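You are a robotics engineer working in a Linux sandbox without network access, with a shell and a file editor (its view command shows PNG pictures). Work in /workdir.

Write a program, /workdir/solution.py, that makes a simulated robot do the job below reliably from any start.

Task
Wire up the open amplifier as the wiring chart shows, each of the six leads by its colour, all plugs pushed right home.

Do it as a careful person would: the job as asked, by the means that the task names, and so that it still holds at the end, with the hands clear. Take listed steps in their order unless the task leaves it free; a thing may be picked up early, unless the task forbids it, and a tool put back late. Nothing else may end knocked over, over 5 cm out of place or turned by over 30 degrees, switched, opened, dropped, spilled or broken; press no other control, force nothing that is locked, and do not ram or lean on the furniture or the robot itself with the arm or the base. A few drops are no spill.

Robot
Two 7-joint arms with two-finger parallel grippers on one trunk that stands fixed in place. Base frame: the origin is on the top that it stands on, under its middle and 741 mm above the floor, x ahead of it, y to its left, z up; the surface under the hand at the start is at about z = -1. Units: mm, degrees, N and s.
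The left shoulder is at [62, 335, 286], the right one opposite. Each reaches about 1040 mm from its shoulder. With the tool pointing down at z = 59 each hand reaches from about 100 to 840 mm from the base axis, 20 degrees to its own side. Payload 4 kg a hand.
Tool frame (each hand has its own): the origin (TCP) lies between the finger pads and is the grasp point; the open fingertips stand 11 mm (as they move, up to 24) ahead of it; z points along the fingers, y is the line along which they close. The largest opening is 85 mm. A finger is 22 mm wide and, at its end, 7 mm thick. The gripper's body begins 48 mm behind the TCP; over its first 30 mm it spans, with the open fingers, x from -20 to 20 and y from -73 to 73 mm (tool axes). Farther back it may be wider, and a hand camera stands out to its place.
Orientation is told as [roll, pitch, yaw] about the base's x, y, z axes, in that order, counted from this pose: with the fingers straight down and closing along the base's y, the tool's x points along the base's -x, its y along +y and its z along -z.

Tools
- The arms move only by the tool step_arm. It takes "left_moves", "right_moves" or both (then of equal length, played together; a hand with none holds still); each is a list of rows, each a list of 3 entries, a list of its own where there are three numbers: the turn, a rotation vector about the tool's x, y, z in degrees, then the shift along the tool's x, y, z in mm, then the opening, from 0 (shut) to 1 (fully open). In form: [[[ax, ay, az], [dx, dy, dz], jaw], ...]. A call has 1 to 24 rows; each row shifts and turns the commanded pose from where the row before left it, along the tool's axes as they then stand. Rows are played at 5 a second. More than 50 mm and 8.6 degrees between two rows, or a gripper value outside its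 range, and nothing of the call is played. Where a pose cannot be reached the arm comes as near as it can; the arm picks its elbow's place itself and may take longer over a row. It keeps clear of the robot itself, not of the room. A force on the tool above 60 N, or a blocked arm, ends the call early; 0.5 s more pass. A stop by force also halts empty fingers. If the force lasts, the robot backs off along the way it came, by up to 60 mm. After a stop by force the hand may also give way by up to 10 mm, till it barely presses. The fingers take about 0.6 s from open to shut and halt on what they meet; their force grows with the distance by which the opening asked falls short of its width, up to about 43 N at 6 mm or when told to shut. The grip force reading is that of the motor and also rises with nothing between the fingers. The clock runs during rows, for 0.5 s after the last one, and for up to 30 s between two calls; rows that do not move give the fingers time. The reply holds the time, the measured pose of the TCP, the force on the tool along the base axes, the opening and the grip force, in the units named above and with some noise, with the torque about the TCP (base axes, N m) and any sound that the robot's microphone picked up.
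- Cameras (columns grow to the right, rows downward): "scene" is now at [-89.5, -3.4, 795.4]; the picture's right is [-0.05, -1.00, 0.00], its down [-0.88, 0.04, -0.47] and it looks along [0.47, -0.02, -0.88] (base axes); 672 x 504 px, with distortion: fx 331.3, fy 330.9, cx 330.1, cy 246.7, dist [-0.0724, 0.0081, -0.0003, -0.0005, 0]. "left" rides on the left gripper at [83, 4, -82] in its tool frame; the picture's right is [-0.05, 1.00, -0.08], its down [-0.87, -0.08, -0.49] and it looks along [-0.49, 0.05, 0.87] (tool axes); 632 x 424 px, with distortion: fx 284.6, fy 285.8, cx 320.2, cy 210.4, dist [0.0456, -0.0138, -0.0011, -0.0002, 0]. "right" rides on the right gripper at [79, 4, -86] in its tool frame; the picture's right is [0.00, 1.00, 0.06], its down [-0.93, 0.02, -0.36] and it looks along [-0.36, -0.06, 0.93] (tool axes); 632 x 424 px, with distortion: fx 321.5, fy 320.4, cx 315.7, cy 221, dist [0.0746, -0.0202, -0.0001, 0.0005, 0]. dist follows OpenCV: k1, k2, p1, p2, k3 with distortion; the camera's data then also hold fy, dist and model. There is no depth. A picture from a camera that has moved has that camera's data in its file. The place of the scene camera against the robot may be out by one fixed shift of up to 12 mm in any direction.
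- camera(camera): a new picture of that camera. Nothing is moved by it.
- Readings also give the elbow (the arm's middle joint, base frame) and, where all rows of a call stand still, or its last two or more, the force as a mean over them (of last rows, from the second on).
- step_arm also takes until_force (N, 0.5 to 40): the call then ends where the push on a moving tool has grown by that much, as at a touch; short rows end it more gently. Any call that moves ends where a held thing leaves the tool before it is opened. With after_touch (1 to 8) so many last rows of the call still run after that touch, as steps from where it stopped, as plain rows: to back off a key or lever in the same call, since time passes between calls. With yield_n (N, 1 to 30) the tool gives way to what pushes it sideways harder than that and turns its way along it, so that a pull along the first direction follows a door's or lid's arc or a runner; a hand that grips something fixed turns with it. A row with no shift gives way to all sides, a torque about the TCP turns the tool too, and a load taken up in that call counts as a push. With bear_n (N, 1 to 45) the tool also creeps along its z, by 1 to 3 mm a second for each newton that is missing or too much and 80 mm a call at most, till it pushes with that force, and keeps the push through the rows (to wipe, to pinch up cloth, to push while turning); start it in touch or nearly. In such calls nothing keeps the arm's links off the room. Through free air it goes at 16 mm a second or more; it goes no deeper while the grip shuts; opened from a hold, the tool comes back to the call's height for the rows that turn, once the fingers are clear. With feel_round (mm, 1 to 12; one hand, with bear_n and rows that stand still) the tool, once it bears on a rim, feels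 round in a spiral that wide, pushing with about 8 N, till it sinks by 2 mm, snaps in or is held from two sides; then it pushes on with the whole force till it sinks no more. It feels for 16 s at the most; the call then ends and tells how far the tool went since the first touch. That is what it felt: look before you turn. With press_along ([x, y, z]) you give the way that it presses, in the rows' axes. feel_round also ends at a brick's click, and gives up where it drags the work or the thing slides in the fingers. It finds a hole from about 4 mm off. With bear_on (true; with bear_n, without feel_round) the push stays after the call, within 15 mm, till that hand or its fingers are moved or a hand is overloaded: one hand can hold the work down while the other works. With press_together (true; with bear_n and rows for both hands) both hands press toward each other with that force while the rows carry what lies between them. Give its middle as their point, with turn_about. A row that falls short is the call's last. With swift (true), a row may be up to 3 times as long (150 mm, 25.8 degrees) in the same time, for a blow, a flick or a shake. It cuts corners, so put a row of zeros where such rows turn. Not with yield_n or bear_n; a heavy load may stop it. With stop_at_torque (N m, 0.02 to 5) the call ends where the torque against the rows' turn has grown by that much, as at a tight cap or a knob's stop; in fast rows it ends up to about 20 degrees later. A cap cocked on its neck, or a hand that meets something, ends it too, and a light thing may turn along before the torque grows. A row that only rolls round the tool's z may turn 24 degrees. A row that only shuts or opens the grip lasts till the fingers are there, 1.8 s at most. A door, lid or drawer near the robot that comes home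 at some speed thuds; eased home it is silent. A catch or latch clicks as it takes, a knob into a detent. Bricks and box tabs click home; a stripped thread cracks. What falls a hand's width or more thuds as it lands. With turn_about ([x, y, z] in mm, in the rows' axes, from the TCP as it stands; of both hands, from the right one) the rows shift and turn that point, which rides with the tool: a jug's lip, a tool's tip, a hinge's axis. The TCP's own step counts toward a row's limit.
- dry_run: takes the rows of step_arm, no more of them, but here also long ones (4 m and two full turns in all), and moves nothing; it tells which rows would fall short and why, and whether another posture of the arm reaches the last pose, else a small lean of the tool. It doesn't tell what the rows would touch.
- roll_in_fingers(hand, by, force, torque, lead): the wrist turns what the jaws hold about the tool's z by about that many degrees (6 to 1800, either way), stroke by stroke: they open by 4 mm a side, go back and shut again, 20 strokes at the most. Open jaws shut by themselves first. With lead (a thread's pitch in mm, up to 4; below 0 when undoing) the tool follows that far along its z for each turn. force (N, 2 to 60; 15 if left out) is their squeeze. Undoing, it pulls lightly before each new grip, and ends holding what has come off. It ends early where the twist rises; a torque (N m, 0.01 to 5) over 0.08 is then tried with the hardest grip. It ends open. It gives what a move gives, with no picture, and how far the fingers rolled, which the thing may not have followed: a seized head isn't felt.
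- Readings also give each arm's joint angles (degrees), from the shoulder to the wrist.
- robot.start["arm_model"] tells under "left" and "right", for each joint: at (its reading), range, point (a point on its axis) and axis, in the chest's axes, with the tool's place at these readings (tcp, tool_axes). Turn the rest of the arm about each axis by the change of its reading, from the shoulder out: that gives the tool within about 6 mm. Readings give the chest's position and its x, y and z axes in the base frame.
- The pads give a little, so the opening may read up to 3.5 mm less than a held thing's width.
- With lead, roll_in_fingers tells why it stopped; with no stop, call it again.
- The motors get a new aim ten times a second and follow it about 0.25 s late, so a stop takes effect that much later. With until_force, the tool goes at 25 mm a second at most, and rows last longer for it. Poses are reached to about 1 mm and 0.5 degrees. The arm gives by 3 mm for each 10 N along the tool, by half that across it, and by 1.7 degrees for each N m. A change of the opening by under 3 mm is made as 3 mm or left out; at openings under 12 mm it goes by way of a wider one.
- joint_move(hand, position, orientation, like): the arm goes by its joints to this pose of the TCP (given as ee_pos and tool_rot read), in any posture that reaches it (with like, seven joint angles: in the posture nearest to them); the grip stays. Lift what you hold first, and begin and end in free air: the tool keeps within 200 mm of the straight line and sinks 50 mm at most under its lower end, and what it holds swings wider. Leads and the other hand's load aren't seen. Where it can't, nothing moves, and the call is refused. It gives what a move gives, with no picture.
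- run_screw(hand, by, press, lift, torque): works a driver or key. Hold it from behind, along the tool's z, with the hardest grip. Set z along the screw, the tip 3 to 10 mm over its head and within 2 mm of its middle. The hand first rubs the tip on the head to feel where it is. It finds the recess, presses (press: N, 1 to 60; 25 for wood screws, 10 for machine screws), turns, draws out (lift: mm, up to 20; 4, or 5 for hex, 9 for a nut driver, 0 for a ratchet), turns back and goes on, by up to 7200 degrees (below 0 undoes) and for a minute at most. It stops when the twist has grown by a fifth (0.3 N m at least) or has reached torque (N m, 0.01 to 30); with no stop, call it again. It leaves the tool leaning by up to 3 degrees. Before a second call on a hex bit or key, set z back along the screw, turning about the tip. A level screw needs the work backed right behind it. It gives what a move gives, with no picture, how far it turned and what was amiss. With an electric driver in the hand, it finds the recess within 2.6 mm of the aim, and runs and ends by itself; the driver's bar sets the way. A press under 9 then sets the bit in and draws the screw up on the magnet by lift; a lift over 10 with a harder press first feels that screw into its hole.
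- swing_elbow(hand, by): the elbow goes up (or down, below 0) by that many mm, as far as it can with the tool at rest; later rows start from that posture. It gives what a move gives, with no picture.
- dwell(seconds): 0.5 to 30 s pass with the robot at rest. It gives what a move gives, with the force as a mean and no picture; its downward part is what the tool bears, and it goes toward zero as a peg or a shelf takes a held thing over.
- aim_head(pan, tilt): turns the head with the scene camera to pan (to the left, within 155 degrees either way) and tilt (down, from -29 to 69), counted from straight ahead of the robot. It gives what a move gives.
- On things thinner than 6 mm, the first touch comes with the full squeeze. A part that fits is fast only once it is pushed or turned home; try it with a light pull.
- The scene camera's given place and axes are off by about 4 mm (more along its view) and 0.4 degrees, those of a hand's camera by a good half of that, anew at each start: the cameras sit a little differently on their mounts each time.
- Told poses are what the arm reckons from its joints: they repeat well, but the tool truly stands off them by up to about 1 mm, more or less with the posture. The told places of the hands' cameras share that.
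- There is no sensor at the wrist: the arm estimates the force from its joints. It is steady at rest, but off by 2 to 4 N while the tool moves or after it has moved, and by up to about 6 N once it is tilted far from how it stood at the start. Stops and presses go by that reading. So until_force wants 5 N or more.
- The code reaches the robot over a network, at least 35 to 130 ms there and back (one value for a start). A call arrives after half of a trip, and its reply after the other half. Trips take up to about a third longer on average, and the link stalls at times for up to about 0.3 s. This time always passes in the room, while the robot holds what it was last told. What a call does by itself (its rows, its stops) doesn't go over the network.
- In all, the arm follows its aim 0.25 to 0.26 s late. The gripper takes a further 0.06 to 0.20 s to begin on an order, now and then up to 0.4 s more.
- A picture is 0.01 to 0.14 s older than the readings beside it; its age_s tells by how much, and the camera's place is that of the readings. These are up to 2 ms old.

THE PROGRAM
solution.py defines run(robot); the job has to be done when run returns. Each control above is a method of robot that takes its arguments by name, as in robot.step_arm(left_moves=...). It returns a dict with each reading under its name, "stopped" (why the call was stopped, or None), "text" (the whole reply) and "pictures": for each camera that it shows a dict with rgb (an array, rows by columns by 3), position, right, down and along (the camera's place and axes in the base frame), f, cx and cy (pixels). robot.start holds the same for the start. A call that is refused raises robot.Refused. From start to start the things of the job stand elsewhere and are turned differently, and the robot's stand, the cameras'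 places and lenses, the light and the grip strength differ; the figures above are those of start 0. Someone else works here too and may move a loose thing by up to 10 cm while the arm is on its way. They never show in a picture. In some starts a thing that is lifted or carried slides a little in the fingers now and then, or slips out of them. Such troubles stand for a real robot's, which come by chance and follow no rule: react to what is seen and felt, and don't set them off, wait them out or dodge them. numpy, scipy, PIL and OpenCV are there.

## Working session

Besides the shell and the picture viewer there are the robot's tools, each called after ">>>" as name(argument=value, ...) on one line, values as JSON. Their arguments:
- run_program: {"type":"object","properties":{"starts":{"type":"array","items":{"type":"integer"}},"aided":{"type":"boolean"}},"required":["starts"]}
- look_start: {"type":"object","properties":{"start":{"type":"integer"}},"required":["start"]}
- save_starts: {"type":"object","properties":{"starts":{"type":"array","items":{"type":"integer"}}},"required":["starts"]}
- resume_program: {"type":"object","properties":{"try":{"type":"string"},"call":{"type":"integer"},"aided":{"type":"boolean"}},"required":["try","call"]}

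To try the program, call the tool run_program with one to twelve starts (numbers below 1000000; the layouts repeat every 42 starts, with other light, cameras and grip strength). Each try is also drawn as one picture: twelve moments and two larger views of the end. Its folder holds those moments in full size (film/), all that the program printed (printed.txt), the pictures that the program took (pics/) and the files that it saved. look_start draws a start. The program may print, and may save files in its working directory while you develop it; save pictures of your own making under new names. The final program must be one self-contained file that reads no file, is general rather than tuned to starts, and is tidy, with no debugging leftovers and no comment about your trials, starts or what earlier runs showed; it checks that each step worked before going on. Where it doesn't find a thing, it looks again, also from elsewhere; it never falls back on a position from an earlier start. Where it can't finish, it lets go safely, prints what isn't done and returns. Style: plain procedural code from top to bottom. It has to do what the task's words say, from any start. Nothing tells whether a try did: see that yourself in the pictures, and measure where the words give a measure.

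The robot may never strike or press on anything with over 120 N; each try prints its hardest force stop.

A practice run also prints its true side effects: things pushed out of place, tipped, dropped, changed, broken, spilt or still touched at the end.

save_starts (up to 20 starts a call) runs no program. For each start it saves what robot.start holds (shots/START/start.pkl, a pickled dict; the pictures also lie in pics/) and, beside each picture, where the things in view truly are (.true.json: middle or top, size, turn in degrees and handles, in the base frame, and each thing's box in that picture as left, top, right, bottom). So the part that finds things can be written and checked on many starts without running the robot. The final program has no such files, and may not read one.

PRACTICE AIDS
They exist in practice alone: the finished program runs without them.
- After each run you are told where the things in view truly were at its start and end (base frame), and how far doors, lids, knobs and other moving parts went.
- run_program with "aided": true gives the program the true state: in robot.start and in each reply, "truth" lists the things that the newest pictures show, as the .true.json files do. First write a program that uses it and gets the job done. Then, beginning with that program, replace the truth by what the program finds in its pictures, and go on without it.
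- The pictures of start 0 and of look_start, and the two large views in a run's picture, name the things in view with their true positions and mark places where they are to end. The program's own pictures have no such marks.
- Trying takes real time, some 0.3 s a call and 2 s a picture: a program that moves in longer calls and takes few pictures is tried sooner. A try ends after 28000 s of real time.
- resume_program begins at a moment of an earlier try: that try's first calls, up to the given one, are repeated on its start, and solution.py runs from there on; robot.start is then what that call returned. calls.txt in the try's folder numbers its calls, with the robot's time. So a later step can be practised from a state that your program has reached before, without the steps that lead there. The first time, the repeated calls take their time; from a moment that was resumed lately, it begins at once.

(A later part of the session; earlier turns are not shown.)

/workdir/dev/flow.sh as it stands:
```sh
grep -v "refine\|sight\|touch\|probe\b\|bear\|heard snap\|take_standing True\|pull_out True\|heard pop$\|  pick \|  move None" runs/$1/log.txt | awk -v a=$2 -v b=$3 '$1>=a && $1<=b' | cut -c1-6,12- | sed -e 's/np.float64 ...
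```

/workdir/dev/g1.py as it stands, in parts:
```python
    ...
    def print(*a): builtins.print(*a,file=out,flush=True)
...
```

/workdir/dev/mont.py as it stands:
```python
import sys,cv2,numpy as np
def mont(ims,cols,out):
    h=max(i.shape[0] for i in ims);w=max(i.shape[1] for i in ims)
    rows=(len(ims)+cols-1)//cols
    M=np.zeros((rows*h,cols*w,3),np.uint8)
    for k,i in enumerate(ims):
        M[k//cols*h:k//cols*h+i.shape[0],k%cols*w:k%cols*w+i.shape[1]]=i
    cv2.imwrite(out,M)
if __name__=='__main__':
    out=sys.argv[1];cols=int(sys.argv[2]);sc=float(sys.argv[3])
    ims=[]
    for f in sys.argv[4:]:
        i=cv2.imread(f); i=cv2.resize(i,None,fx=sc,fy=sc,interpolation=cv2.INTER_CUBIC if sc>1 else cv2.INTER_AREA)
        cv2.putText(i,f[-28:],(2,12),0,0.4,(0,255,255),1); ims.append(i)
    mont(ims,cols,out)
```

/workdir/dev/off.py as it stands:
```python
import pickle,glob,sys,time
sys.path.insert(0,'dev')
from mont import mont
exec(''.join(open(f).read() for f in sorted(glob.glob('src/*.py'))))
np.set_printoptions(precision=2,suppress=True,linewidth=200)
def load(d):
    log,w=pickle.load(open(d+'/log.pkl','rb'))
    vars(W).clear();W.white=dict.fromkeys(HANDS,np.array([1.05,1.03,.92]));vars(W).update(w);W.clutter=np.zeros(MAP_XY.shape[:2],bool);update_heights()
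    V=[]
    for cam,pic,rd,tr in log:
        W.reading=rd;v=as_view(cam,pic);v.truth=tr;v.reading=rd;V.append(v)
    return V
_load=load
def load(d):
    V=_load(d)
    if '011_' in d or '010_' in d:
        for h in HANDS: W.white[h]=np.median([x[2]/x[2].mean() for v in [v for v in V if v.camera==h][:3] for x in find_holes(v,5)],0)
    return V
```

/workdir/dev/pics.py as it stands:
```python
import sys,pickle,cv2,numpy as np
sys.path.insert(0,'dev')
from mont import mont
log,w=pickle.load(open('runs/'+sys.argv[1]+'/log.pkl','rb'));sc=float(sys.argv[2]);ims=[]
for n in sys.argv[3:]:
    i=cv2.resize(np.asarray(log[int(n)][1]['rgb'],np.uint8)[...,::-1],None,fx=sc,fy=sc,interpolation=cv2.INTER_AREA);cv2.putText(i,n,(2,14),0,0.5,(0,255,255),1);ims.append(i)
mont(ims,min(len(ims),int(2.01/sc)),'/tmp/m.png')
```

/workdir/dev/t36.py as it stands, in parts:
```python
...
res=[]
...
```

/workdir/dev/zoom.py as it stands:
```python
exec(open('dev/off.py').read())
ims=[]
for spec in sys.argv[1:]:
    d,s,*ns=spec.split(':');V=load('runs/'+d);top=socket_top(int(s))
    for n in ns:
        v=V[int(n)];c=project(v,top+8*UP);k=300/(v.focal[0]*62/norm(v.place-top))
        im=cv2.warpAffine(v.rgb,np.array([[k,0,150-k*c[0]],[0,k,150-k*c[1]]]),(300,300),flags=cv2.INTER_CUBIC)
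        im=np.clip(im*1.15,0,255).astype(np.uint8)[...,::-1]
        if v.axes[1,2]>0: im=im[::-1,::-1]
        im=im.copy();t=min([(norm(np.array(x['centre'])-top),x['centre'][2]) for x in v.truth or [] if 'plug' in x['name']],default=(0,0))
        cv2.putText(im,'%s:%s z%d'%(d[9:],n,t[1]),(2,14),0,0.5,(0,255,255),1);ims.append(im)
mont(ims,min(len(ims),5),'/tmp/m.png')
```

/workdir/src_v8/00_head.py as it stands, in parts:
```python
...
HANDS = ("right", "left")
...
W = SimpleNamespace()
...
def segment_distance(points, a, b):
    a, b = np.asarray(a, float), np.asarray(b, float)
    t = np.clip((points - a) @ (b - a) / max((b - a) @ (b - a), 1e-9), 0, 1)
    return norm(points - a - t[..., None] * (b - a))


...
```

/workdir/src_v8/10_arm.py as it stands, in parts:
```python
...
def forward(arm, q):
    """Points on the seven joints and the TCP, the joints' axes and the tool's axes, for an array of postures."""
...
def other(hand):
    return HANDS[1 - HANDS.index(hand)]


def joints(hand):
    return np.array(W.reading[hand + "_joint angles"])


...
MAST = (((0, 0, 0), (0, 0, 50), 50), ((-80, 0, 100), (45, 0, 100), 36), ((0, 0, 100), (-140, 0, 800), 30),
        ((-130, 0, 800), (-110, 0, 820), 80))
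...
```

View /tmp/m.png

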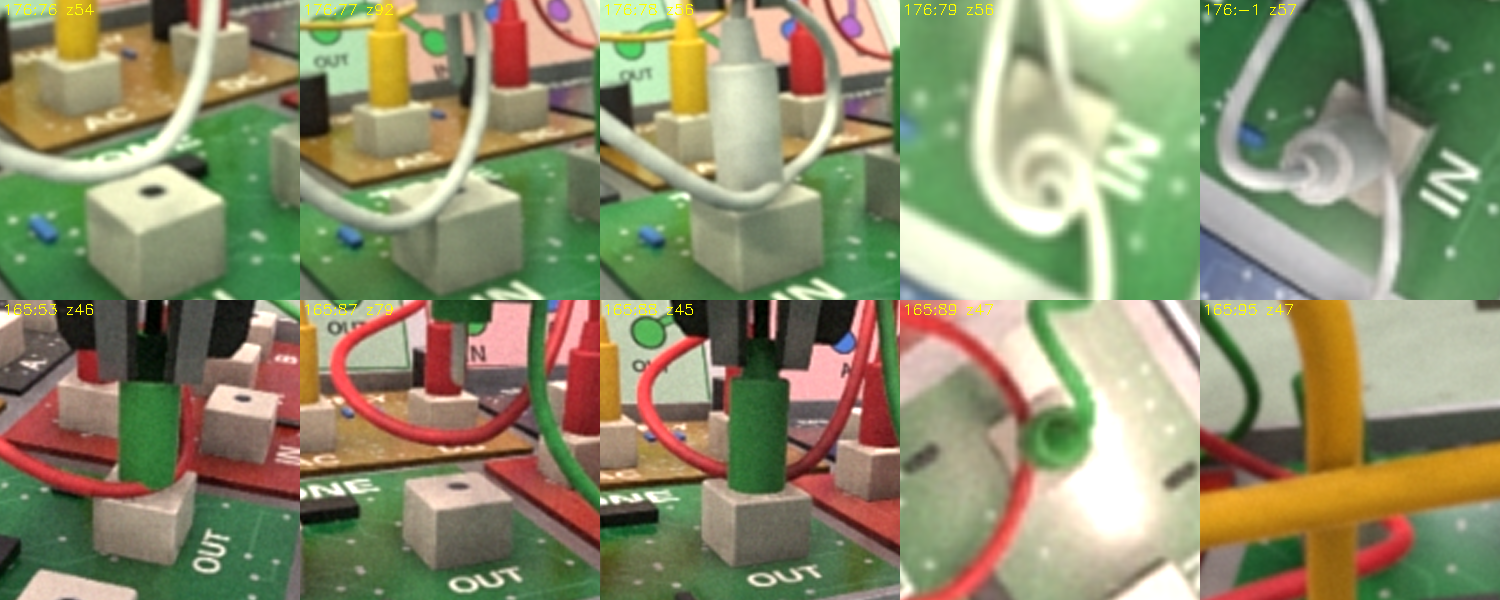

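```bash
cd /workdir; cat > dev/t42.py <<'E'
import re,glob,sys
for d in sorted(glob.glob('runs/02[8-9]_*')+glob.glob('runs/03*')):
    try: t=open(d+'/log.txt').read()
    except: continue
    o=[];g=[];g2=[]
    for m in re.finditer(r'route sock[^\n]*\n((?:(?!route sock).)*?PUSH (\d+) (\w+) \w+ probes (\d+) shoulder (\d)[^\n]*)',t,re.S):
        b=m[1];s=int(m[2]);sn=re.search(r'(?:[-\d.]+,[-\d.]+,(-?\d+),\w+ )?[-\d.]+,[-\d.]+,(-?\d+),\w+!',b)
        if not sn: continue
        f=max(int(sn[1] or 0),int(sn[2]))
        be=re.search(r'bear 21.0 (\w+) \[ *\S+ +\S+ +([-\d.]+)',b);fl=re.search(r'touch 16 \[ *\S+ +\S+ +([-\d.]+)',b)
        gp=re.search(r'GAP #(\d+)',b)
        if m[5]=='0': (g if s<4 else g2).append(f)
        elif s<4: o.append('s%d#%s:%dN d%.1f'%(s,gp and gp[1],f,float(fl[1])-float(be[2])))
    if o: print(d[5:8],d[14:],g,sorted(g2),'|',*o)
E
python dev/t42.py
```

```text
028 100 [12, 19, 13] [15, 16, 17, 17, 17, 18, 18] | s1#133:19N d10.7
028 102 [16, 15, 12] [8, 10, 15, 16, 16, 17] | s1#106:25N d9.2
028 103 [15, 12, 19] [8, 9, 11, 12, 13, 14, 18] | s1#114:19N d10.1 s0#124:15N d10.1
028 126 [13, 19] [9, 15, 18, 18] | s2#60:20N d11.1 s1#109:32N d14.0
028 134 [18, 19] [11, 11, 11, 11, 12, 13, 13, 13, 13, 14] | s0#115:22N d10.9 s1#123:35N d11.3
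028 136 [17, 16, 19] [10, 12, 13, 15, 15, 15, 15] | s1#56:16N d8.6 s3#85:16N d10.5
028 97 [17, 18, 19] [7, 11, 13, 14, 16, 16, 19, 20] | s3#60:21N d7.6
028 99 [11, 18, 9] [10, 10, 10, 10, 11, 12, 15, 17, 18] | s1#94:30N d10.7 s0#102:28N d11.1
029 20 [12, 10, 12] [15, 15, 16, 17, 18, 19] | s0#106:17N d9.0
029 21 [15, 11] [9, 13, 13, 17, 17, 18, 20, 20] | s2#67:24N d9.2 s1#79:23N d9.0
029 22 [12, 9, 20] [9, 12, 12, 15, 16, 19] | s0#69:19N d9.4
029 23 [11, 14] [8, 11, 11, 14, 16, 18, 20, 21] | s0#126:21N d10.3
029 24 [15, 18] [13, 14, 14, 14, 15, 17, 19, 20] | s2#79:17N d9.3 s1#86:20N d9.3
029 28 [18, 15, 17] [8, 8, 9, 10, 13, 14, 18, 19] | s0#129:25N d10.5
030 43 [16, 12, 16] [8, 9] | s0#91:17N d6.7
030 46 [18] [12, 20] | s1#44:9N d8.7
030 53 [7, 9, 9] [8, 8, 19] | s0#51:23N d12.3 s1#97:19N d12.2
032 32 [13, 11, 16] [9, 11, 12, 13, 14, 19] | s3#99:25N d9.3
032 36 [8, 9, 10, 20] [10, 11, 12, 13, 14, 14, 15, 20] | s3#84:20N d9.2
032 39 [14, 9, 12] [9, 9, 10, 10, 11, 15, 18] | s2#59:25N d11.6
032 75 [19, 12] [8, 9, 9, 9, 9, 9, 9, 10, 11, 12, 12, 12, 14, 20, 20] | s2#182:23N d9.9 s3#223:17N d9.8
033 152 [13, 16, 12] [12, 12, 15, 16, 16] | s3#76:18N d9.0
033 158 [12, 17, 10] [8, 9, 11, 15, 16, 16, 17, 19] | s2#86:20N d9.2 s2#95:20N d10.0
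033 162 [13, 14, 11, 12] [10, 15, 18, 18, 19] | s1#51:13N d8.9
033 165 [12, 15, 15, 18] [9, 11, 12, 14, 14, 17, 19] | s2#53:25N d11.4 s2#88:25N d11.4
033 176 [11, 11, 12] [9, 10, 10, 14, 14, 17, 17, 19] | s1#78:27N d13.6
033 32 [13, 12, 17] [9, 9, 11, 12, 13, 13, 16, 16] | s3#88:24N d9.3
```

```bash
cd /workdir; cat > dev/t42.py <<'E'
import re,glob,sys
R=[]
for d in sorted(glob.glob('runs/02[8-9]_*')+glob.glob('runs/03*')):
    try: t=open(d+'/log.txt').read()
    except: continue
    sc=float(re.search(r'study True \[.*?\] \S+ \S+ (\S+)',t)[1])
    for m in re.finditer(r'route sock[^\n]*\n((?:(?!route sock).)*?PUSH (\d+) (\w+) \w+ probes (\d+) shoulder (\d)[^\n]*)',t,re.S):
        b=m[1];s=int(m[2]);sn=re.search(r'(?:[-\d.]+,[-\d.]+,(-?\d+),\w+ )?[-\d.]+,[-\d.]+,(-?\d+),\w+!',b)
        f=max(int(sn[1] or 0),int(sn[2])) if sn else 99
        be=re.search(r'bear 21.0 (\w+) \[ *\S+ +\S+ +([-\d.]+)',b);fl=re.search(r'touch 16 \[ *\S+ +\S+ +([-\d.]+)',b)
        gp=re.search(r'GAP #(\d+)',b)
        if m[5]=='1': R.append((s<4,round(sc*(13 if s<4 else 9)-float(fl[1])+float(be[2]),1),f,'%s#%s'%(d[14:],gp and gp[1])))
for j in (True,False):
    print('jack' if j else 'other',*['%.1f/%dN%s'%(r[1],r[2],':'+r[3] if r[2]>22 and r[1]<2 else '') for r in sorted(R) if r[0]==j])
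E
python dev/t42.py
```

```text
jack -0.7/99N:165#None -0.6/32N:126#109 -0.1/23N:53#51 0.0/19N 0.4/27N:176#78 0.5/25N:39#59 0.7/25N:165#53 0.7/25N:165#88 0.9/99N:43#None 2.3/20N 2.4/19N 2.4/20N 2.4/21N 2.4/28N 2.6/16N 2.6/35N 2.8/23N 2.8/25N 2.8/30N 2.9/17N 3.0/22N 3.0/25N 3.1/18N 3.1/24N 3.1/25N 3.2/15N 3.2/19N 3.2/19N 3.2/20N 3.3/20N 3.4/17N 3.4/20N 3.4/24N 3.4/99N 3.6/9N 3.6/13N 3.6/23N 3.8/17N 4.5/16N 4.6/21N 7.2/17N
other -0.0/22N 0.2/19N 1.4/99N:100#None 1.6/10N 1.6/24N:31#32 2.2/17N 2.4/17N 2.5/19N 2.5/29N 2.8/15N 2.8/17N 2.8/26N 2.8/27N 2.9/13N 2.9/18N 2.9/20N 2.9/32N 2.9/33N 3.0/20N 3.0/24N 3.0/26N 3.0/99N 3.1/15N 3.1/16N 3.1/17N 3.1/18N 3.1/24N 3.1/29N 3.2/20N 3.2/20N 3.2/35N 3.3/18N 3.3/20N 3.3/22N 3.3/24N 3.4/16N 3.4/16N 3.4/19N 3.4/22N 3.4/24N 3.4/99N 3.5/20N 3.5/20N 3.5/21N 3.5/24N 3.6/18N 3.6/18N 3.6/25N 3.7/18N 3.7/19N 3.7/21N 3.8/16N 3.8/20N 3.8/22N 3.8/22N 3.8/24N 3.8/24N 3.8/25N 4.0/22N 4.0/25N 4.3/13N
```

```bash
cd /workdir; f(){ echo "== $1"; sh dev/flow.sh 033_start$1 $2 $3 ${4:-150} | grep -v "dragged\|finish\|GAP\|felt"; }; f 32 640 900; f 158 118 200; f 162 800 1000; f 159 680 860
```

```text
== 32
 645 move ('left','[ 170 -205 -1] h72 t0 s1.80','back 12 lean 0 flip -1 cost 15.4',([ 248.7,-319 ,17 ]))
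 645 find red move #46 ['[ 128 -218 -1] h90 t0 s1.80','[ 170 -205 -1] h72 t0 s1.80'] [([170,-205,-1],90),([128,-217,-1],90)]
 663 take_up [-12.4 0 19.2] tip 1.81 ([170,-205,-1],90) call 302
 687 move ('left','[ 263 -344 -1] h-130 t0 s1.48','back 1 lean 25 flip 1 cost 22.6',([ 431 ,-384.4,19.4]))
 687 DRAG ('left',([ 317.4,-305.2,-5.8]),([-118.8,52.9,0 ]),21,(18.1))
 687 find red drag #48 ['[ 263 -344 -1] h-130 t0 s1.48','[ 265 -331 -1] h-155 t0 s1.46'] [([262,-347,-1],90),([263,-331,-1],90)]
 707 closed 21.19 20.9 [ 0.6 -0.2 2.7]
 724 move ('left','[ 263 -344 -1] h-124 t0 s1.48','back 1 lean 25 flip 1 cost 22.6',([ 431.9,-384.6,19.4]))
 724 DRAG ('right',([ 322 ,-320.2,-5.8]),([ -65 ,-112.6,0 ]),21,(16.8))
 724 find red drag #49 ['[ 263 -344 -1] h-124 t0 s1.48','[ 265 -332 -1] h-152 t0 s1.45'] [([262,-347,-1],90),([263,-332,-1],90)]
 754 closed 0 1.9 [ 0.2 -0.1 1 ]
 775 move ('right','[ 191 -412 -1] h179 t0 s1.50','back 1 lean 45 flip 1 cost 21.9',([ 403.9,-389.2,17.9]))
 775 DRAG ('right',([ 256 ,-417 ,-5.8]),([ 40.2,123.6,0 ]),21,(19.6))
 775 find red drag #50 ['[ 191 -412 -1] h179 t0 s1.50','[ 204 -405 -1] h145 t0 s1.34'] [([189,-414,-1],90),([204,-403,-1],90)]
 797 closed 0 2.4 [ 0.3 -0.1 0.7]
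 819 move ('left','[ 236 -319 -1] h-139 t0 s1.46','back 39 lean 45 flip 1 cost 25.9',([ 194.2,-421.8,17.9]))
 819 DRAG ('right',([ 279.2,-314.7,-5.8]),([ -13.6,-129.3,0 ]),21,(19.4))
 819 find red drag #51 ['[ 228 -309 -1] h-179 t0 s1.53','[ 236 -319 -1] h-139 t0 s1.46'] [([236,-322,-1],88),([226,-309,-1],92)]
 843 closed 0 1.9 [0 0.5 0.8]
 871 DRAG ('left',([ 197 ,-416.1,0.3]),([ 90 ,155.9,0 ]),40,(19.8))
 871 find red drag #53 ['[ 197 -416 0] h-175 t7 s1.80','[ 213 -402 1] h163 t11 s1.78'] [([195,-417,-1],90),([213,-401,-1],90)]
== 158
 120 move ('right','[211 246 -1] h-58 t0 s1.80','back 12 lean 0 flip -1 cost 14.1',([392.3,211.1,17.6]))
 120 find yellow move #14 ['[211 246 -1] h-58 t0 s1.80','[154 214 -1] h-58 t0 s1.79'] [([155,212,-1],90),([212,245,-1],90)]
 142 take_up [-12 0 19.1] tip 1.68 ([212,245,-1],90) call 43
 172 find yellow pick #18 ['[390 212 -1] h-83 t0 s1.80','[258 256 -1] h-142 t0 s1.80'] [([257,255,-1],89),([390,210,-1],87)]
== 162
 811 move ('right','[157 185 0] h-130 t0 s1.80','back 12 lean 0 flip 1 cost 11',([124 ,100.6,18.4]))
 811 find red move #61 ['[157 185 0] h-130 t0 s1.80'] [([156,183,0],89),([283,158,47],0)]
 832 take_up [11.7 -0 18.7] tip 1.3 ([156,183,0],89) call 443
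 856 move ('right','[140 110 0] h-128 t0 s1.80','back 12 lean 0 flip 1 cost 13.4',([132.3,175.7,18.4]))
 856 PULL ('left',4,(55),(21.640187713390823))
 856 find red move #64 ['[140 110 0] h-128 t0 s1.80'] [([139,109,0],90),([283,158,47],0)]
 872 take_up [12.1 -0 18.8] tip 1.42 ([139,109,0],90) call 464
 899 move ('right','[151 174 0] h-156 t0 s1.80','back 12 lean 0 flip 1 cost 14.1',([114.8,143.7,18.4]))
 899 PULL ('left',4,(55),(20.253701226904333))
 899 find red move #67 ['[151 174 0] h-156 t0 s1.80'] [([150,172,0],90),([283,158,47],0)]
 922 take_up [12.3 -0 18.9] tip 1.58 ([149,173,0],90) call 484
 949 find red pick #71 ['[125 148 0] h-165 t0 s1.80'] [([124,147,0],90),([283,158,47],0)]
 970 take_up [ 7.7 0 32.7] tip 1.17 ([124,147,0],90) call 506
 970 route sock 9 side -69 way False [ 36 51 -0 106 -85 48 -31] 1.4 rank 0/7
== 159
 684 take_up [13.8 -0 16.7] tip 0.81 ([206,473,-2],90) call 350
 710 move ('left','[228 504 -1] h71 t0 s1.66','back 12 lean -20 flip 1 cost 10.6',([281.2,544.9,19.8]))
 710 find white move #53 ['[228 504 -1] h71 t0 s1.66'] [([257,380,44],0),([230,507,-2],90)]
 723 take_up [14.2 -0 16.4] tip 0.69 ([230,507,-1],90) call 370
 753 move ('left','[268 512 -1] h59 t0 s1.65','back 12 lean -20 flip 1 cost 12.3',([273 ,552 ,19.8]))
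 753 PULL ('left',0,(50),(19.614965064107338))
 753 find white move #56 ['[268 512 -1] h59 t0 s1.65'] [([257,380,44],0),([270,515,-1],90)]
 766 take_up [14.1 -0 16.3] tip 0.6 ([269,515,-1],90) call 390
 798 move ('left','[243 475 -1] h61 t0 s1.70','back 12 lean -20 flip 1 cost 13.7',([299.7,539.7,19.8]))
 798 PULL ('left',0,(50),(18.073490409729455))
 798 find white move #59 ['[243 475 -1] h61 t0 s1.70'] [([257,380,44],0),([245,477,-1],90)]
 813 take_up [14.5 -0 16.4] tip 0.8 ([245,478,-2],90) call 411
 845 move ('left','[282 509 -1] h53 t0 s1.69','back 1 lean -20 flip 1 cost 16.7',([291.5,559.1,19.8]))
 845 PULL ('left',0,(50),(16.573490409729455))
 845 find white pull #62 ['[282 509 -1] h53 t0 s1.69'] [([257,380,44],0),([284,511,-1],90)]
 858 route sock 0 side 70 way (144,235) [-43 41 -0 121 -21 56 -9] 7.5 rank 0/12
```

```bash
cd /workdir; f(){ echo "== $1"; sh dev/flow.sh 033_start$1 $2 $3 ${4:-140} | grep -v "dragged\|finish\|GAP\|felt"; }; f 152 140 520; f 153 100 262 ; f 153 1460 1580; python - <<'E'
import json
for d in (158,159,162):
    for l in open('runs/033_start%d/joints.txt'%d):
        x=json.loads(l)
        if x[6] and 'left the' in x[6]: print(d,x[2],x[5],x[7][-3:],x[6][:70])
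E
```

```text
== 152
 144 move ('right','[190 268 1] h-74 t0 s1.80','back 12 lean 0 flip -1 cost 17.4',([143 ,132.1,19.4]))
 144 find yellow move #15 ['[190 268 1] h-74 t0 s1.80','[131 281 1] h-123 t0 s1.80'] [([130,280,1],90),([190,267,1],90)]
 167 take_up [-12 -0 18.5] tip 0.96 ([191,267,1],90) call 49
 196 find yellow pick #19 ['[131 281 1] h-123 t0 s1.80','[128 248 1] h129 t0 s1.80'] [([127,249,1],90),([139,133,3],78)]
 212 take_up [ 5.2 -0 32.6] tip 0.89 ([127,249,1],90) call 71
 212 route None
 237 find yellow pick #23 ['[131 281 1] h-123 t0 s1.80','[128 248 1] h130 t0 s1.80'] [([127,249,1],90),([139,133,3],78)]
 251 take_up [ 7.2 0 31 ] tip 1.6 ([127,248,1],90) call 90
 251 dry right hand would fall short: row 9,10,11,12,13,14,15,16 (row 9: the arm would meet the other arm; short by 25 mm and 9 degrees; ano
 251 dry right hand would fall short: row 11,12,13,14,15,16 (row 11: the arm would meet the other arm; short by 17 mm and 10 degrees; anothe
 251 route None
 275 move ('right','[127 247 1] h129 t0 s1.79','back 39 lean 25 flip 1 cost 18.1',([234.7,405.7,21.9]))
 275 DRAG ('right',([160.1,142 ,-3.4]),([ 13.6,-129.3,0 ]),21,(16.6))
 275 find yellow pick #27 ['[131 281 1] h-123 t0 s1.80','[127 247 1] h129 t0 s1.79'] [([127,248,1],90),([139,133,3],78)]
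 294 take_up [ 5.5 -0 32.8] tip 0.78 ([127,248,1],90) call 111
 294 route None
 330 move ('right','[128 247 1] h130 t0 s1.80','back 39 lean 25 flip 1 cost 18.1',([235.4,405.8,21.9]))
 330 DRAG ('right',([159.8,142.9,-3.4]),([ 13.6,-129.3,0 ]),21,(15.2))
 330 find yellow drag #31 ['[128 247 1] h130 t0 s1.80','[131 281 1] h-123 t0 s1.80'] [([127,248,1],90),([139,133,3],78)]
 372 closed 0 7.2 [-0.1 0.2 0.5]
 399 find yellow pick #35 ['[152 172 1] h100 t0 s1.80','[155 -0 1] h-134 t0 s1.78'] [([151,173,1],90),([154,0,1],90)]
 421 take_up [ 5.4 -0 33.1] tip 1.09 ([154,0,1],90) call 161
 421 route None
 452 find yellow pick #40 ['[151 172 1] h100 t0 s1.79','[154 0 1] h-134 t0 s1.75'] [([151,173,1],90),([154,0,1],90)]
 474 take_up [ 6.5 -0 31.9] tip 1.08 ([152,173,1],90) call 182
 474 route None
 500 move ('right','[151 172 1] h100 t0 s1.79','back 12 lean 20 flip -1 cost 15.1',([226.3,429.5,21.8]))
 500 find yellow pick #44 ['[155 1 1] h-134 t0 s1.80','[151 172 1] h100 t0 s1.79'] [([151,173,1],90),([154,0,1],90)]
 520 take_up [ 8.2 0 31 ] tip 1.1 ([153,0,1],90) call 201
 520 route sock 7 side -130 way (96,222) [ 70 51 -0 129 160 55 0] 9.3 rank 0/2
== 153
 108 move ('right','[250 272 5] h-53 t0 s1.80','back 12 lean 20 flip -1 cost 18.3',([235 ,433.6,25.2]))
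 108 find yellow move #13 ['[250 272 5] h-53 t0 s1.80','[209 277 5] h-100 t0 s1.80'] [([251,272,5],90),([209,277,5],89)]
 129 take_up [-8.8 -0 25.2] tip 1.21 ([251,272,5],90) call 40
 157 move ('right','[237 441 5] h112 t0 s1.56','back 1 lean 25 flip 1 cost 23.6',([383.5,434.2,25.3]))
 157 DRAG ('left',([289.6,377.2,0 ]),([87 ,96.6,0 ]),22,(21.7))
 157 find yellow drag #15 ['[237 441 5] h112 t0 s1.56','[228 428 5] h153 t0 s1.51'] [([237,442,6],83),([226,427,5],87)]
 184 closed 0 1.6 [ 0.1 -0.1 0.6]
 214 move ('left','[363 454 5] h163 t0 s1.24','back 12 lean 20 flip -1 cost 19.4',([450.3,428.6,25.2]))
 229 no view right [69 21.9 4.9]
 229 no view left [69 21.9 4.9]
 251 DRAG None
 251 find yellow None #24 [] [([291,484,5],86),([288,465,5],90)]
== 153
 1464 find purple pick #104 ['[ 52 -126 5] h-166 t0 s1.78'] []
 1489 take_up [ 7 0 32.8] tip 0.18 None call 728
 1489 route sock 11 side -100 way False [71 64 0 60 20 96 23] 2.1 rank 0/8
 1505 PUSH 11 False left probes 0 shoulder 0 lean 45 tip 0.18 call 735
 1566 move ('left','[ 51 -113 5] h-116 t0 s1.80','back 12 lean 0 flip 1 cost 12.2',([ 220 ,-198.8,22.8]))
 1566 find purple move #111 ['[ 51 -113 5] h-116 t0 s1.80'] []
158 251.6 [85.3, 5.7] ['push_home', 'press_shoulder', 'set_gap'] stopped in row 1 (left hand): the held thing left the tool; the comman
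158 369.2 [6.3, 85.3] ['touch_down', 'shift', 'follow'] stopped in row 2 (right hand): the held thing left the tool; the comma
158 759.5 [85.3, 9.7] ['touch_down', 'shift', 'follow'] stopped in row 9 (left hand): the held thing left the tool; the comman
159 293.4 [85.2, 5.5] ['push_home', 'press_shoulder', 'set_gap'] stopped in row 1 (left hand): the held thing left the tool; the comman
159 2099.7 [6.5, 85.2] ['bear_on', 'shift', 'follow'] stopped in row 1 (right hand): the held thing left the tool; the comma
162 540.3 [5.6, 85.2] ['touch_down', 'shift', 'follow'] stopped in row 7 (right hand): the held thing left the tool; the comma
162 1009.1 [5.3, 85.2] ['push_home', 'press_shoulder', 'set_gap'] stopped in row 1 (right hand): the held thing left the tool; the comma
162 1592.1 [5.3, 85.2] ['push_home', 'press_shoulder', 'set_gap'] stopped in row 1 (right hand): the held thing left the tool; the comma
```

```bash
cd /workdir; for s in 153 165; do grep -B4 "PUSH .* probes 0" runs/033_start$s/log.txt | cut -c1-130; done; grep -B14 "PUSH 9 False" runs/033_start159/log.txt | grep "sight\|touch\|probe " | cut -c1-100 | head -4; grep "sight" runs/033_start159/log.txt | awk '$1>1480 && $1<1850' | cut -c1-60;  python dev/pics.py 033_start153 0.66 14 16 17
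```

```text
 1489 2635   take_up [ 7.   0.  32.8] back 19.3 gap 12.8 38.3 tip z 0.18 None call 728
 1489 2635   route sock 11 side -100 way False [71. 64.  0. 60. 20. 96. 23.] 2.1 rank 0/8
 1503 2671     sight #106 [0. 0. 0.] []
 1504 2675     sight #107 [0. 0. 0.] []
 1505 2677   PUSH 11 False left probes 0 shoulder 0 lean 45.0 tip 0.18 err None call 735
--
 2113 3489   take_up [ 6.3  0.  34.4] back 19.3 gap 12.8 38.8 tip z 10.83 ([379.0, 310.0, 9.0], 64) call 1020
 2113 3489   route sock 8 side -10 way False [ 40.  63.  -0.  64. -33.  87. -38.] 3.3 rank 0/6
 2126 3521     sight #151 [0. 0. 0.] []
 2127 3525     sight #152 [0. 0. 0.] []
 2128 3526   PUSH 8 False right probes 0 shoulder 0 lean 45.0 tip 10.83 err None call 1026
 1550 2720   route sock 0 side 180 way False [90. 52. -0. 96. 62. 53. 42.] 0.7 rank 0/4
 1561 2747     sight #101 [-1.1 -2.5 -0.7] [0]
 1562 2749     sight #102 [-2.6 -2.3  0.5] [0]
 1562 2751   STOP step_arm stopped in row 1 (right hand): the arm was blocked (arm near the robot's body); the commanded pose is n
 1563 2751   PUSH 0 False right probes 0 shoulder 0 lean 45.0 tip 1.22 err None call 818
 1559 2666     probe [ 2.  -0.1 13.1] 5.0 ([339.0, 233.0, 55.0], 13)
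 1562 2672     probe [-3.4 -0.5 12.9] 5.3 ([337.0, 238.0, 55.0], 13)
 1566 2679     probe [ 0.6  2.3 12.9] 5.3 ([336.0, 234.0, 55.0], 13)
 1569 2686     probe [-1.8 -3.5 13.1] 4.8 ([340.0, 238.0, 55.0], 14)
 1547 2640     sight #109 [ 0.7 -0.2 -0.1] [3, 5, 9]
 1549 2643     sight #110 [ 0.7 -0.1 -0.4] [3, 5, 9, 10]
 1648 2783     sight #114 [ 0.4 -0.2 -0.2] [2, 3, 6, 11]
 1688 2859     sight #115 [ 0.4  0.  -0.2] [2, 3, 4, 5, 6, 9
 1689 2862     sight #116 [ 0.3 -0.1 -0.1] [3, 4, 5, 6, 9, 1
 1830 3046     sight #129 [ 0.4 -0.1 -0.1] [3, 5, 9]
 1831 3049     sight #130 [ 0.5 -0.1 -0.4] [3, 5, 9, 10]
```

View /tmp/m.png

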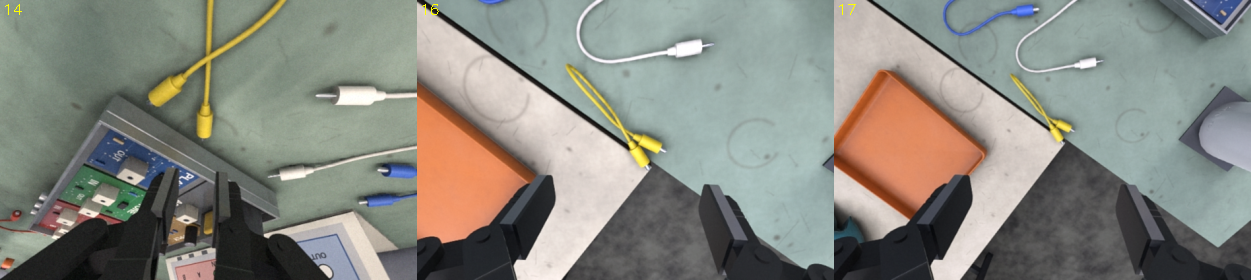

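```bash
cd /workdir; cat > dev/t43.py <<'E'
exec(open('dev/off.py').read())
import json
def seg(a,b,c,d): 
    t=np.linspace(0,1,41);x=segment_distance(a+t[:,None]*(b-a),c,d);return x.min(),t[x.argmin()]
def dists(h,q,qo):
    P=forward(W.arm[h],q)[0];F=forward(W.arm[other(h)],qo)[0]
    rods={'col':(F[0]*[1,1,0],F[1]),'up':(F[1],F[3]),'fore':(F[3],F[5]),'hand':(F[5],F[7]),'mast':MAST[2][:2]}
    return sorted((round(float(seg(P[i],P[j],*r)[0])),n,m,round(float(seg(P[i],P[j],*r)[1]),2)) for n,(i,j) in dict(up=(1,3),fore=(3,5),hand=(5,7)).items() for m,r in rods.items())
for d in sorted(glob.glob('runs/03[2-9]_*')):
    vars(W).update(pickle.load(open(d+'/log.pkl','rb'))[1])
    L=[json.loads(l) for l in open(d+'/joints.txt')];res=[]
    for i,x in enumerate(L):
        if x[6] and 'blocked' in x[6]:
            k=int('left hand' in x[6]);print(d,x[6][:90])
            for y in L[i-2:i+2]: print('   ',y[0],y[3][k],y[4][k],dists(HANDS[k],y[3][k],y[3][1-k])[:3])
            print(forward(W.arm[HANDS[k]],x[3][k])[0][1::2].round().tolist(),forward(W.arm[HANDS[1-k]],x[3][1-k])[0][1::2].round().tolist(),x[3][1-k])
        for k in (0,1):
            if x[3][k][0]>60: res.append((dists(HANDS[k],x[3][k],x[3][1-k])[0],HANDS[k],x[0]))
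    print(d[5:],min(res,default=None))
E
python dev/t43.py; grep -c "blocked" runs/02[5-9]*/log.txt runs/030*/log.txt | grep -v ":0"; grep -h blocked runs/02[5-9]*/log.txt runs/030*/log.txt | cut -c1-130
```

```text
032_start32 ((66, 'fore', 'mast', 0.3), 'left', 692)
032_start33 ((76, 'fore', 'mast', 0.62), 'right', 773)
032_start36 ((110, 'fore', 'mast', 0.35), 'right', 270)
032_start37 ((66, 'fore', 'mast', 0.38), 'left', 711)
032_start38 ((79, 'fore', 'mast', 0.18), 'left', 575)
032_start39 ((70, 'fore', 'mast', 0.0), 'left', 440)
032_start40 ((73, 'fore', 'mast', 0.25), 'right', 602)
032_start41 ((62, 'fore', 'mast', 0.53), 'right', 538)
032_start75 ((62, 'fore', 'mast', 0.55), 'right', 1696)
033_start152 ((69, 'fore', 'mast', 0.03), 'right', 688)
033_start153 ((64, 'fore', 'mast', 0.35), 'right', 425)
033_start158 ((112, 'fore', 'mast', 0.5), 'left', 771)
033_start159 ((64, 'fore', 'mast', 0.43), 'right', 1314)
033_start162 ((76, 'up', 'mast', 0.93), 'right', 737)
runs/033_start165 stopped in row 1 (right hand): the arm was blocked (arm near the robot's body); the comman
    814 [106.5, 46.4, 25.2, 96.0, 38.9, 46.2, 62.7] [0.4, -2.3, 1.5] [(76, 'fore', 'mast', 0.12), (80, 'up', 'mast', 1.0), (162, 'fore', 'up', 1.0)]
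    816 [105.4, 49.5, 25.2, 96.3, 39.4, 43.6, 60.9] [0.0, -1.2, -0.7] [(72, 'fore', 'mast', 0.03), (73, 'up', 'mast', 1.0), (163, 'fore', 'up', 1.0)]
    818 [105.3, 49.5, 25.1, 96.3, 39.5, 43.5, 60.8] [-0.3, -0.5, -0.1] [(73, 'fore', 'mast', 0.03), (73, 'up', 'mast', 1.0), (163, 'fore', 'up', 1.0)]
    819 [49.1, 66.4, -24.4, 68.4, -11.0, 78.2, 134.5] [-0.8, 1.1, -1.4] [(207, 'hand', 'col', 1.0), (215, 'hand', 'mast', 1.0), (288, 'hand', 'up', 0.53)]
[[65.0, -329.0, 286.0], [-19.0, -18.0, 557.0], [61.0, 169.0, 317.0], [279.0, 167.0, 98.0]] [[57.0, 335.0, 286.0], [7.0, 304.0, 703.0], [251.0, 463.0, 821.0], [278.0, 481.0, 513.0]] [-31.8, -8.1, 2.5, 76.0, 0.4, 106.0, -120.3]
033_start165 ((70, 'fore', 'mast', 0.0), 'right', 708)
033_start176 ((119, 'up', 'mast', 0.9), 'right', 236)
033_start32 ((113, 'fore', 'mast', 0.5), 'left', 707)
runs/025_start92/log.txt:10
runs/030_start50/log.txt:1
  663  750   STOP step_arm stopped in row 1 (right hand): the arm was blocked; the commanded pose is now the measured one
 1020 1312   STOP step_arm stopped in row 1 (right hand): the arm was blocked (hand on something outside); the commanded pose is n
 1037 1348   STOP step_arm stopped in row 1 (right hand): the arm was blocked (hand on something outside); the commanded pose is n
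 1056 1388   STOP step_arm stopped in row 1 (right hand): the arm was blocked (hand on something outside); the commanded pose is n
 1073 1423   STOP step_arm stopped in row 1 (right hand): the arm was blocked (hand on something outside); the commanded pose is n
 1094 1467   STOP step_arm stopped in row 1 (right hand): the arm was blocked; the commanded pose is now the measured one
 1248 1762   STOP step_arm stopped in row 1 (right hand): the arm was blocked; the commanded pose is now the measured one
 1265 1806   STOP step_arm stopped in row 1 (right hand): the arm was blocked; the commanded pose is now the measured one
 1284 1851   STOP step_arm stopped in row 1 (right hand): the arm was blocked; the commanded pose is now the measured one
 1301 1894   STOP step_arm stopped in row 1 (right hand): the arm was blocked; the commanded pose is now the measured one
  594  831   STOP step_arm stopped in row 8 (right hand): the arm was blocked; the commanded pose is now the measured one
```

```bash
cd /workdir; grep "GAP #86\|GAP #3[0-9]" runs/033_start158/log.txt | cut -c1-80; grep -h "sight" runs/033_start158/log.txt | awk '$1>330 && $1<400' | cut -c1-40; grep -h sight runs/033_start162/log.txt | awk '$1>970 && $1<1010'| cut -c1-40; grep -h sight runs/033_start165/log.txt | awk '$1>820 && $1<960'| cut -c1-40; python dev/zoom.py 033_start153:11:106:107 033_start153:8:151:152 033_start159:9:109:110:129:130 033_start158:2:85:86
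```

```text
  381  854     GAP #32 1.4 ([310.0, 22.0, 46.0], 6) 10.86
  488 1049     GAP #39 -0.0 ([310.0, 21.0, 45.0], 0) 9.66
 1197 2211     GAP #86 6.8 ([232.0, -11.0, 43.0], 0) 7.55
  347  781     sight #30 [-0.  -0.9 -0.2
  348  784     sight #31 [-0.1 -1.1 -0. 
  985 1817     sight #73 [-0.4 -1.2  0.1
  986 1820     sight #74 [-0.2 -1.4  0.3
  928 1712     sight #60 [ 0.3 -1.6 -0.5
  929 1715     sight #61 [-0.6 -2.3  0.4
```

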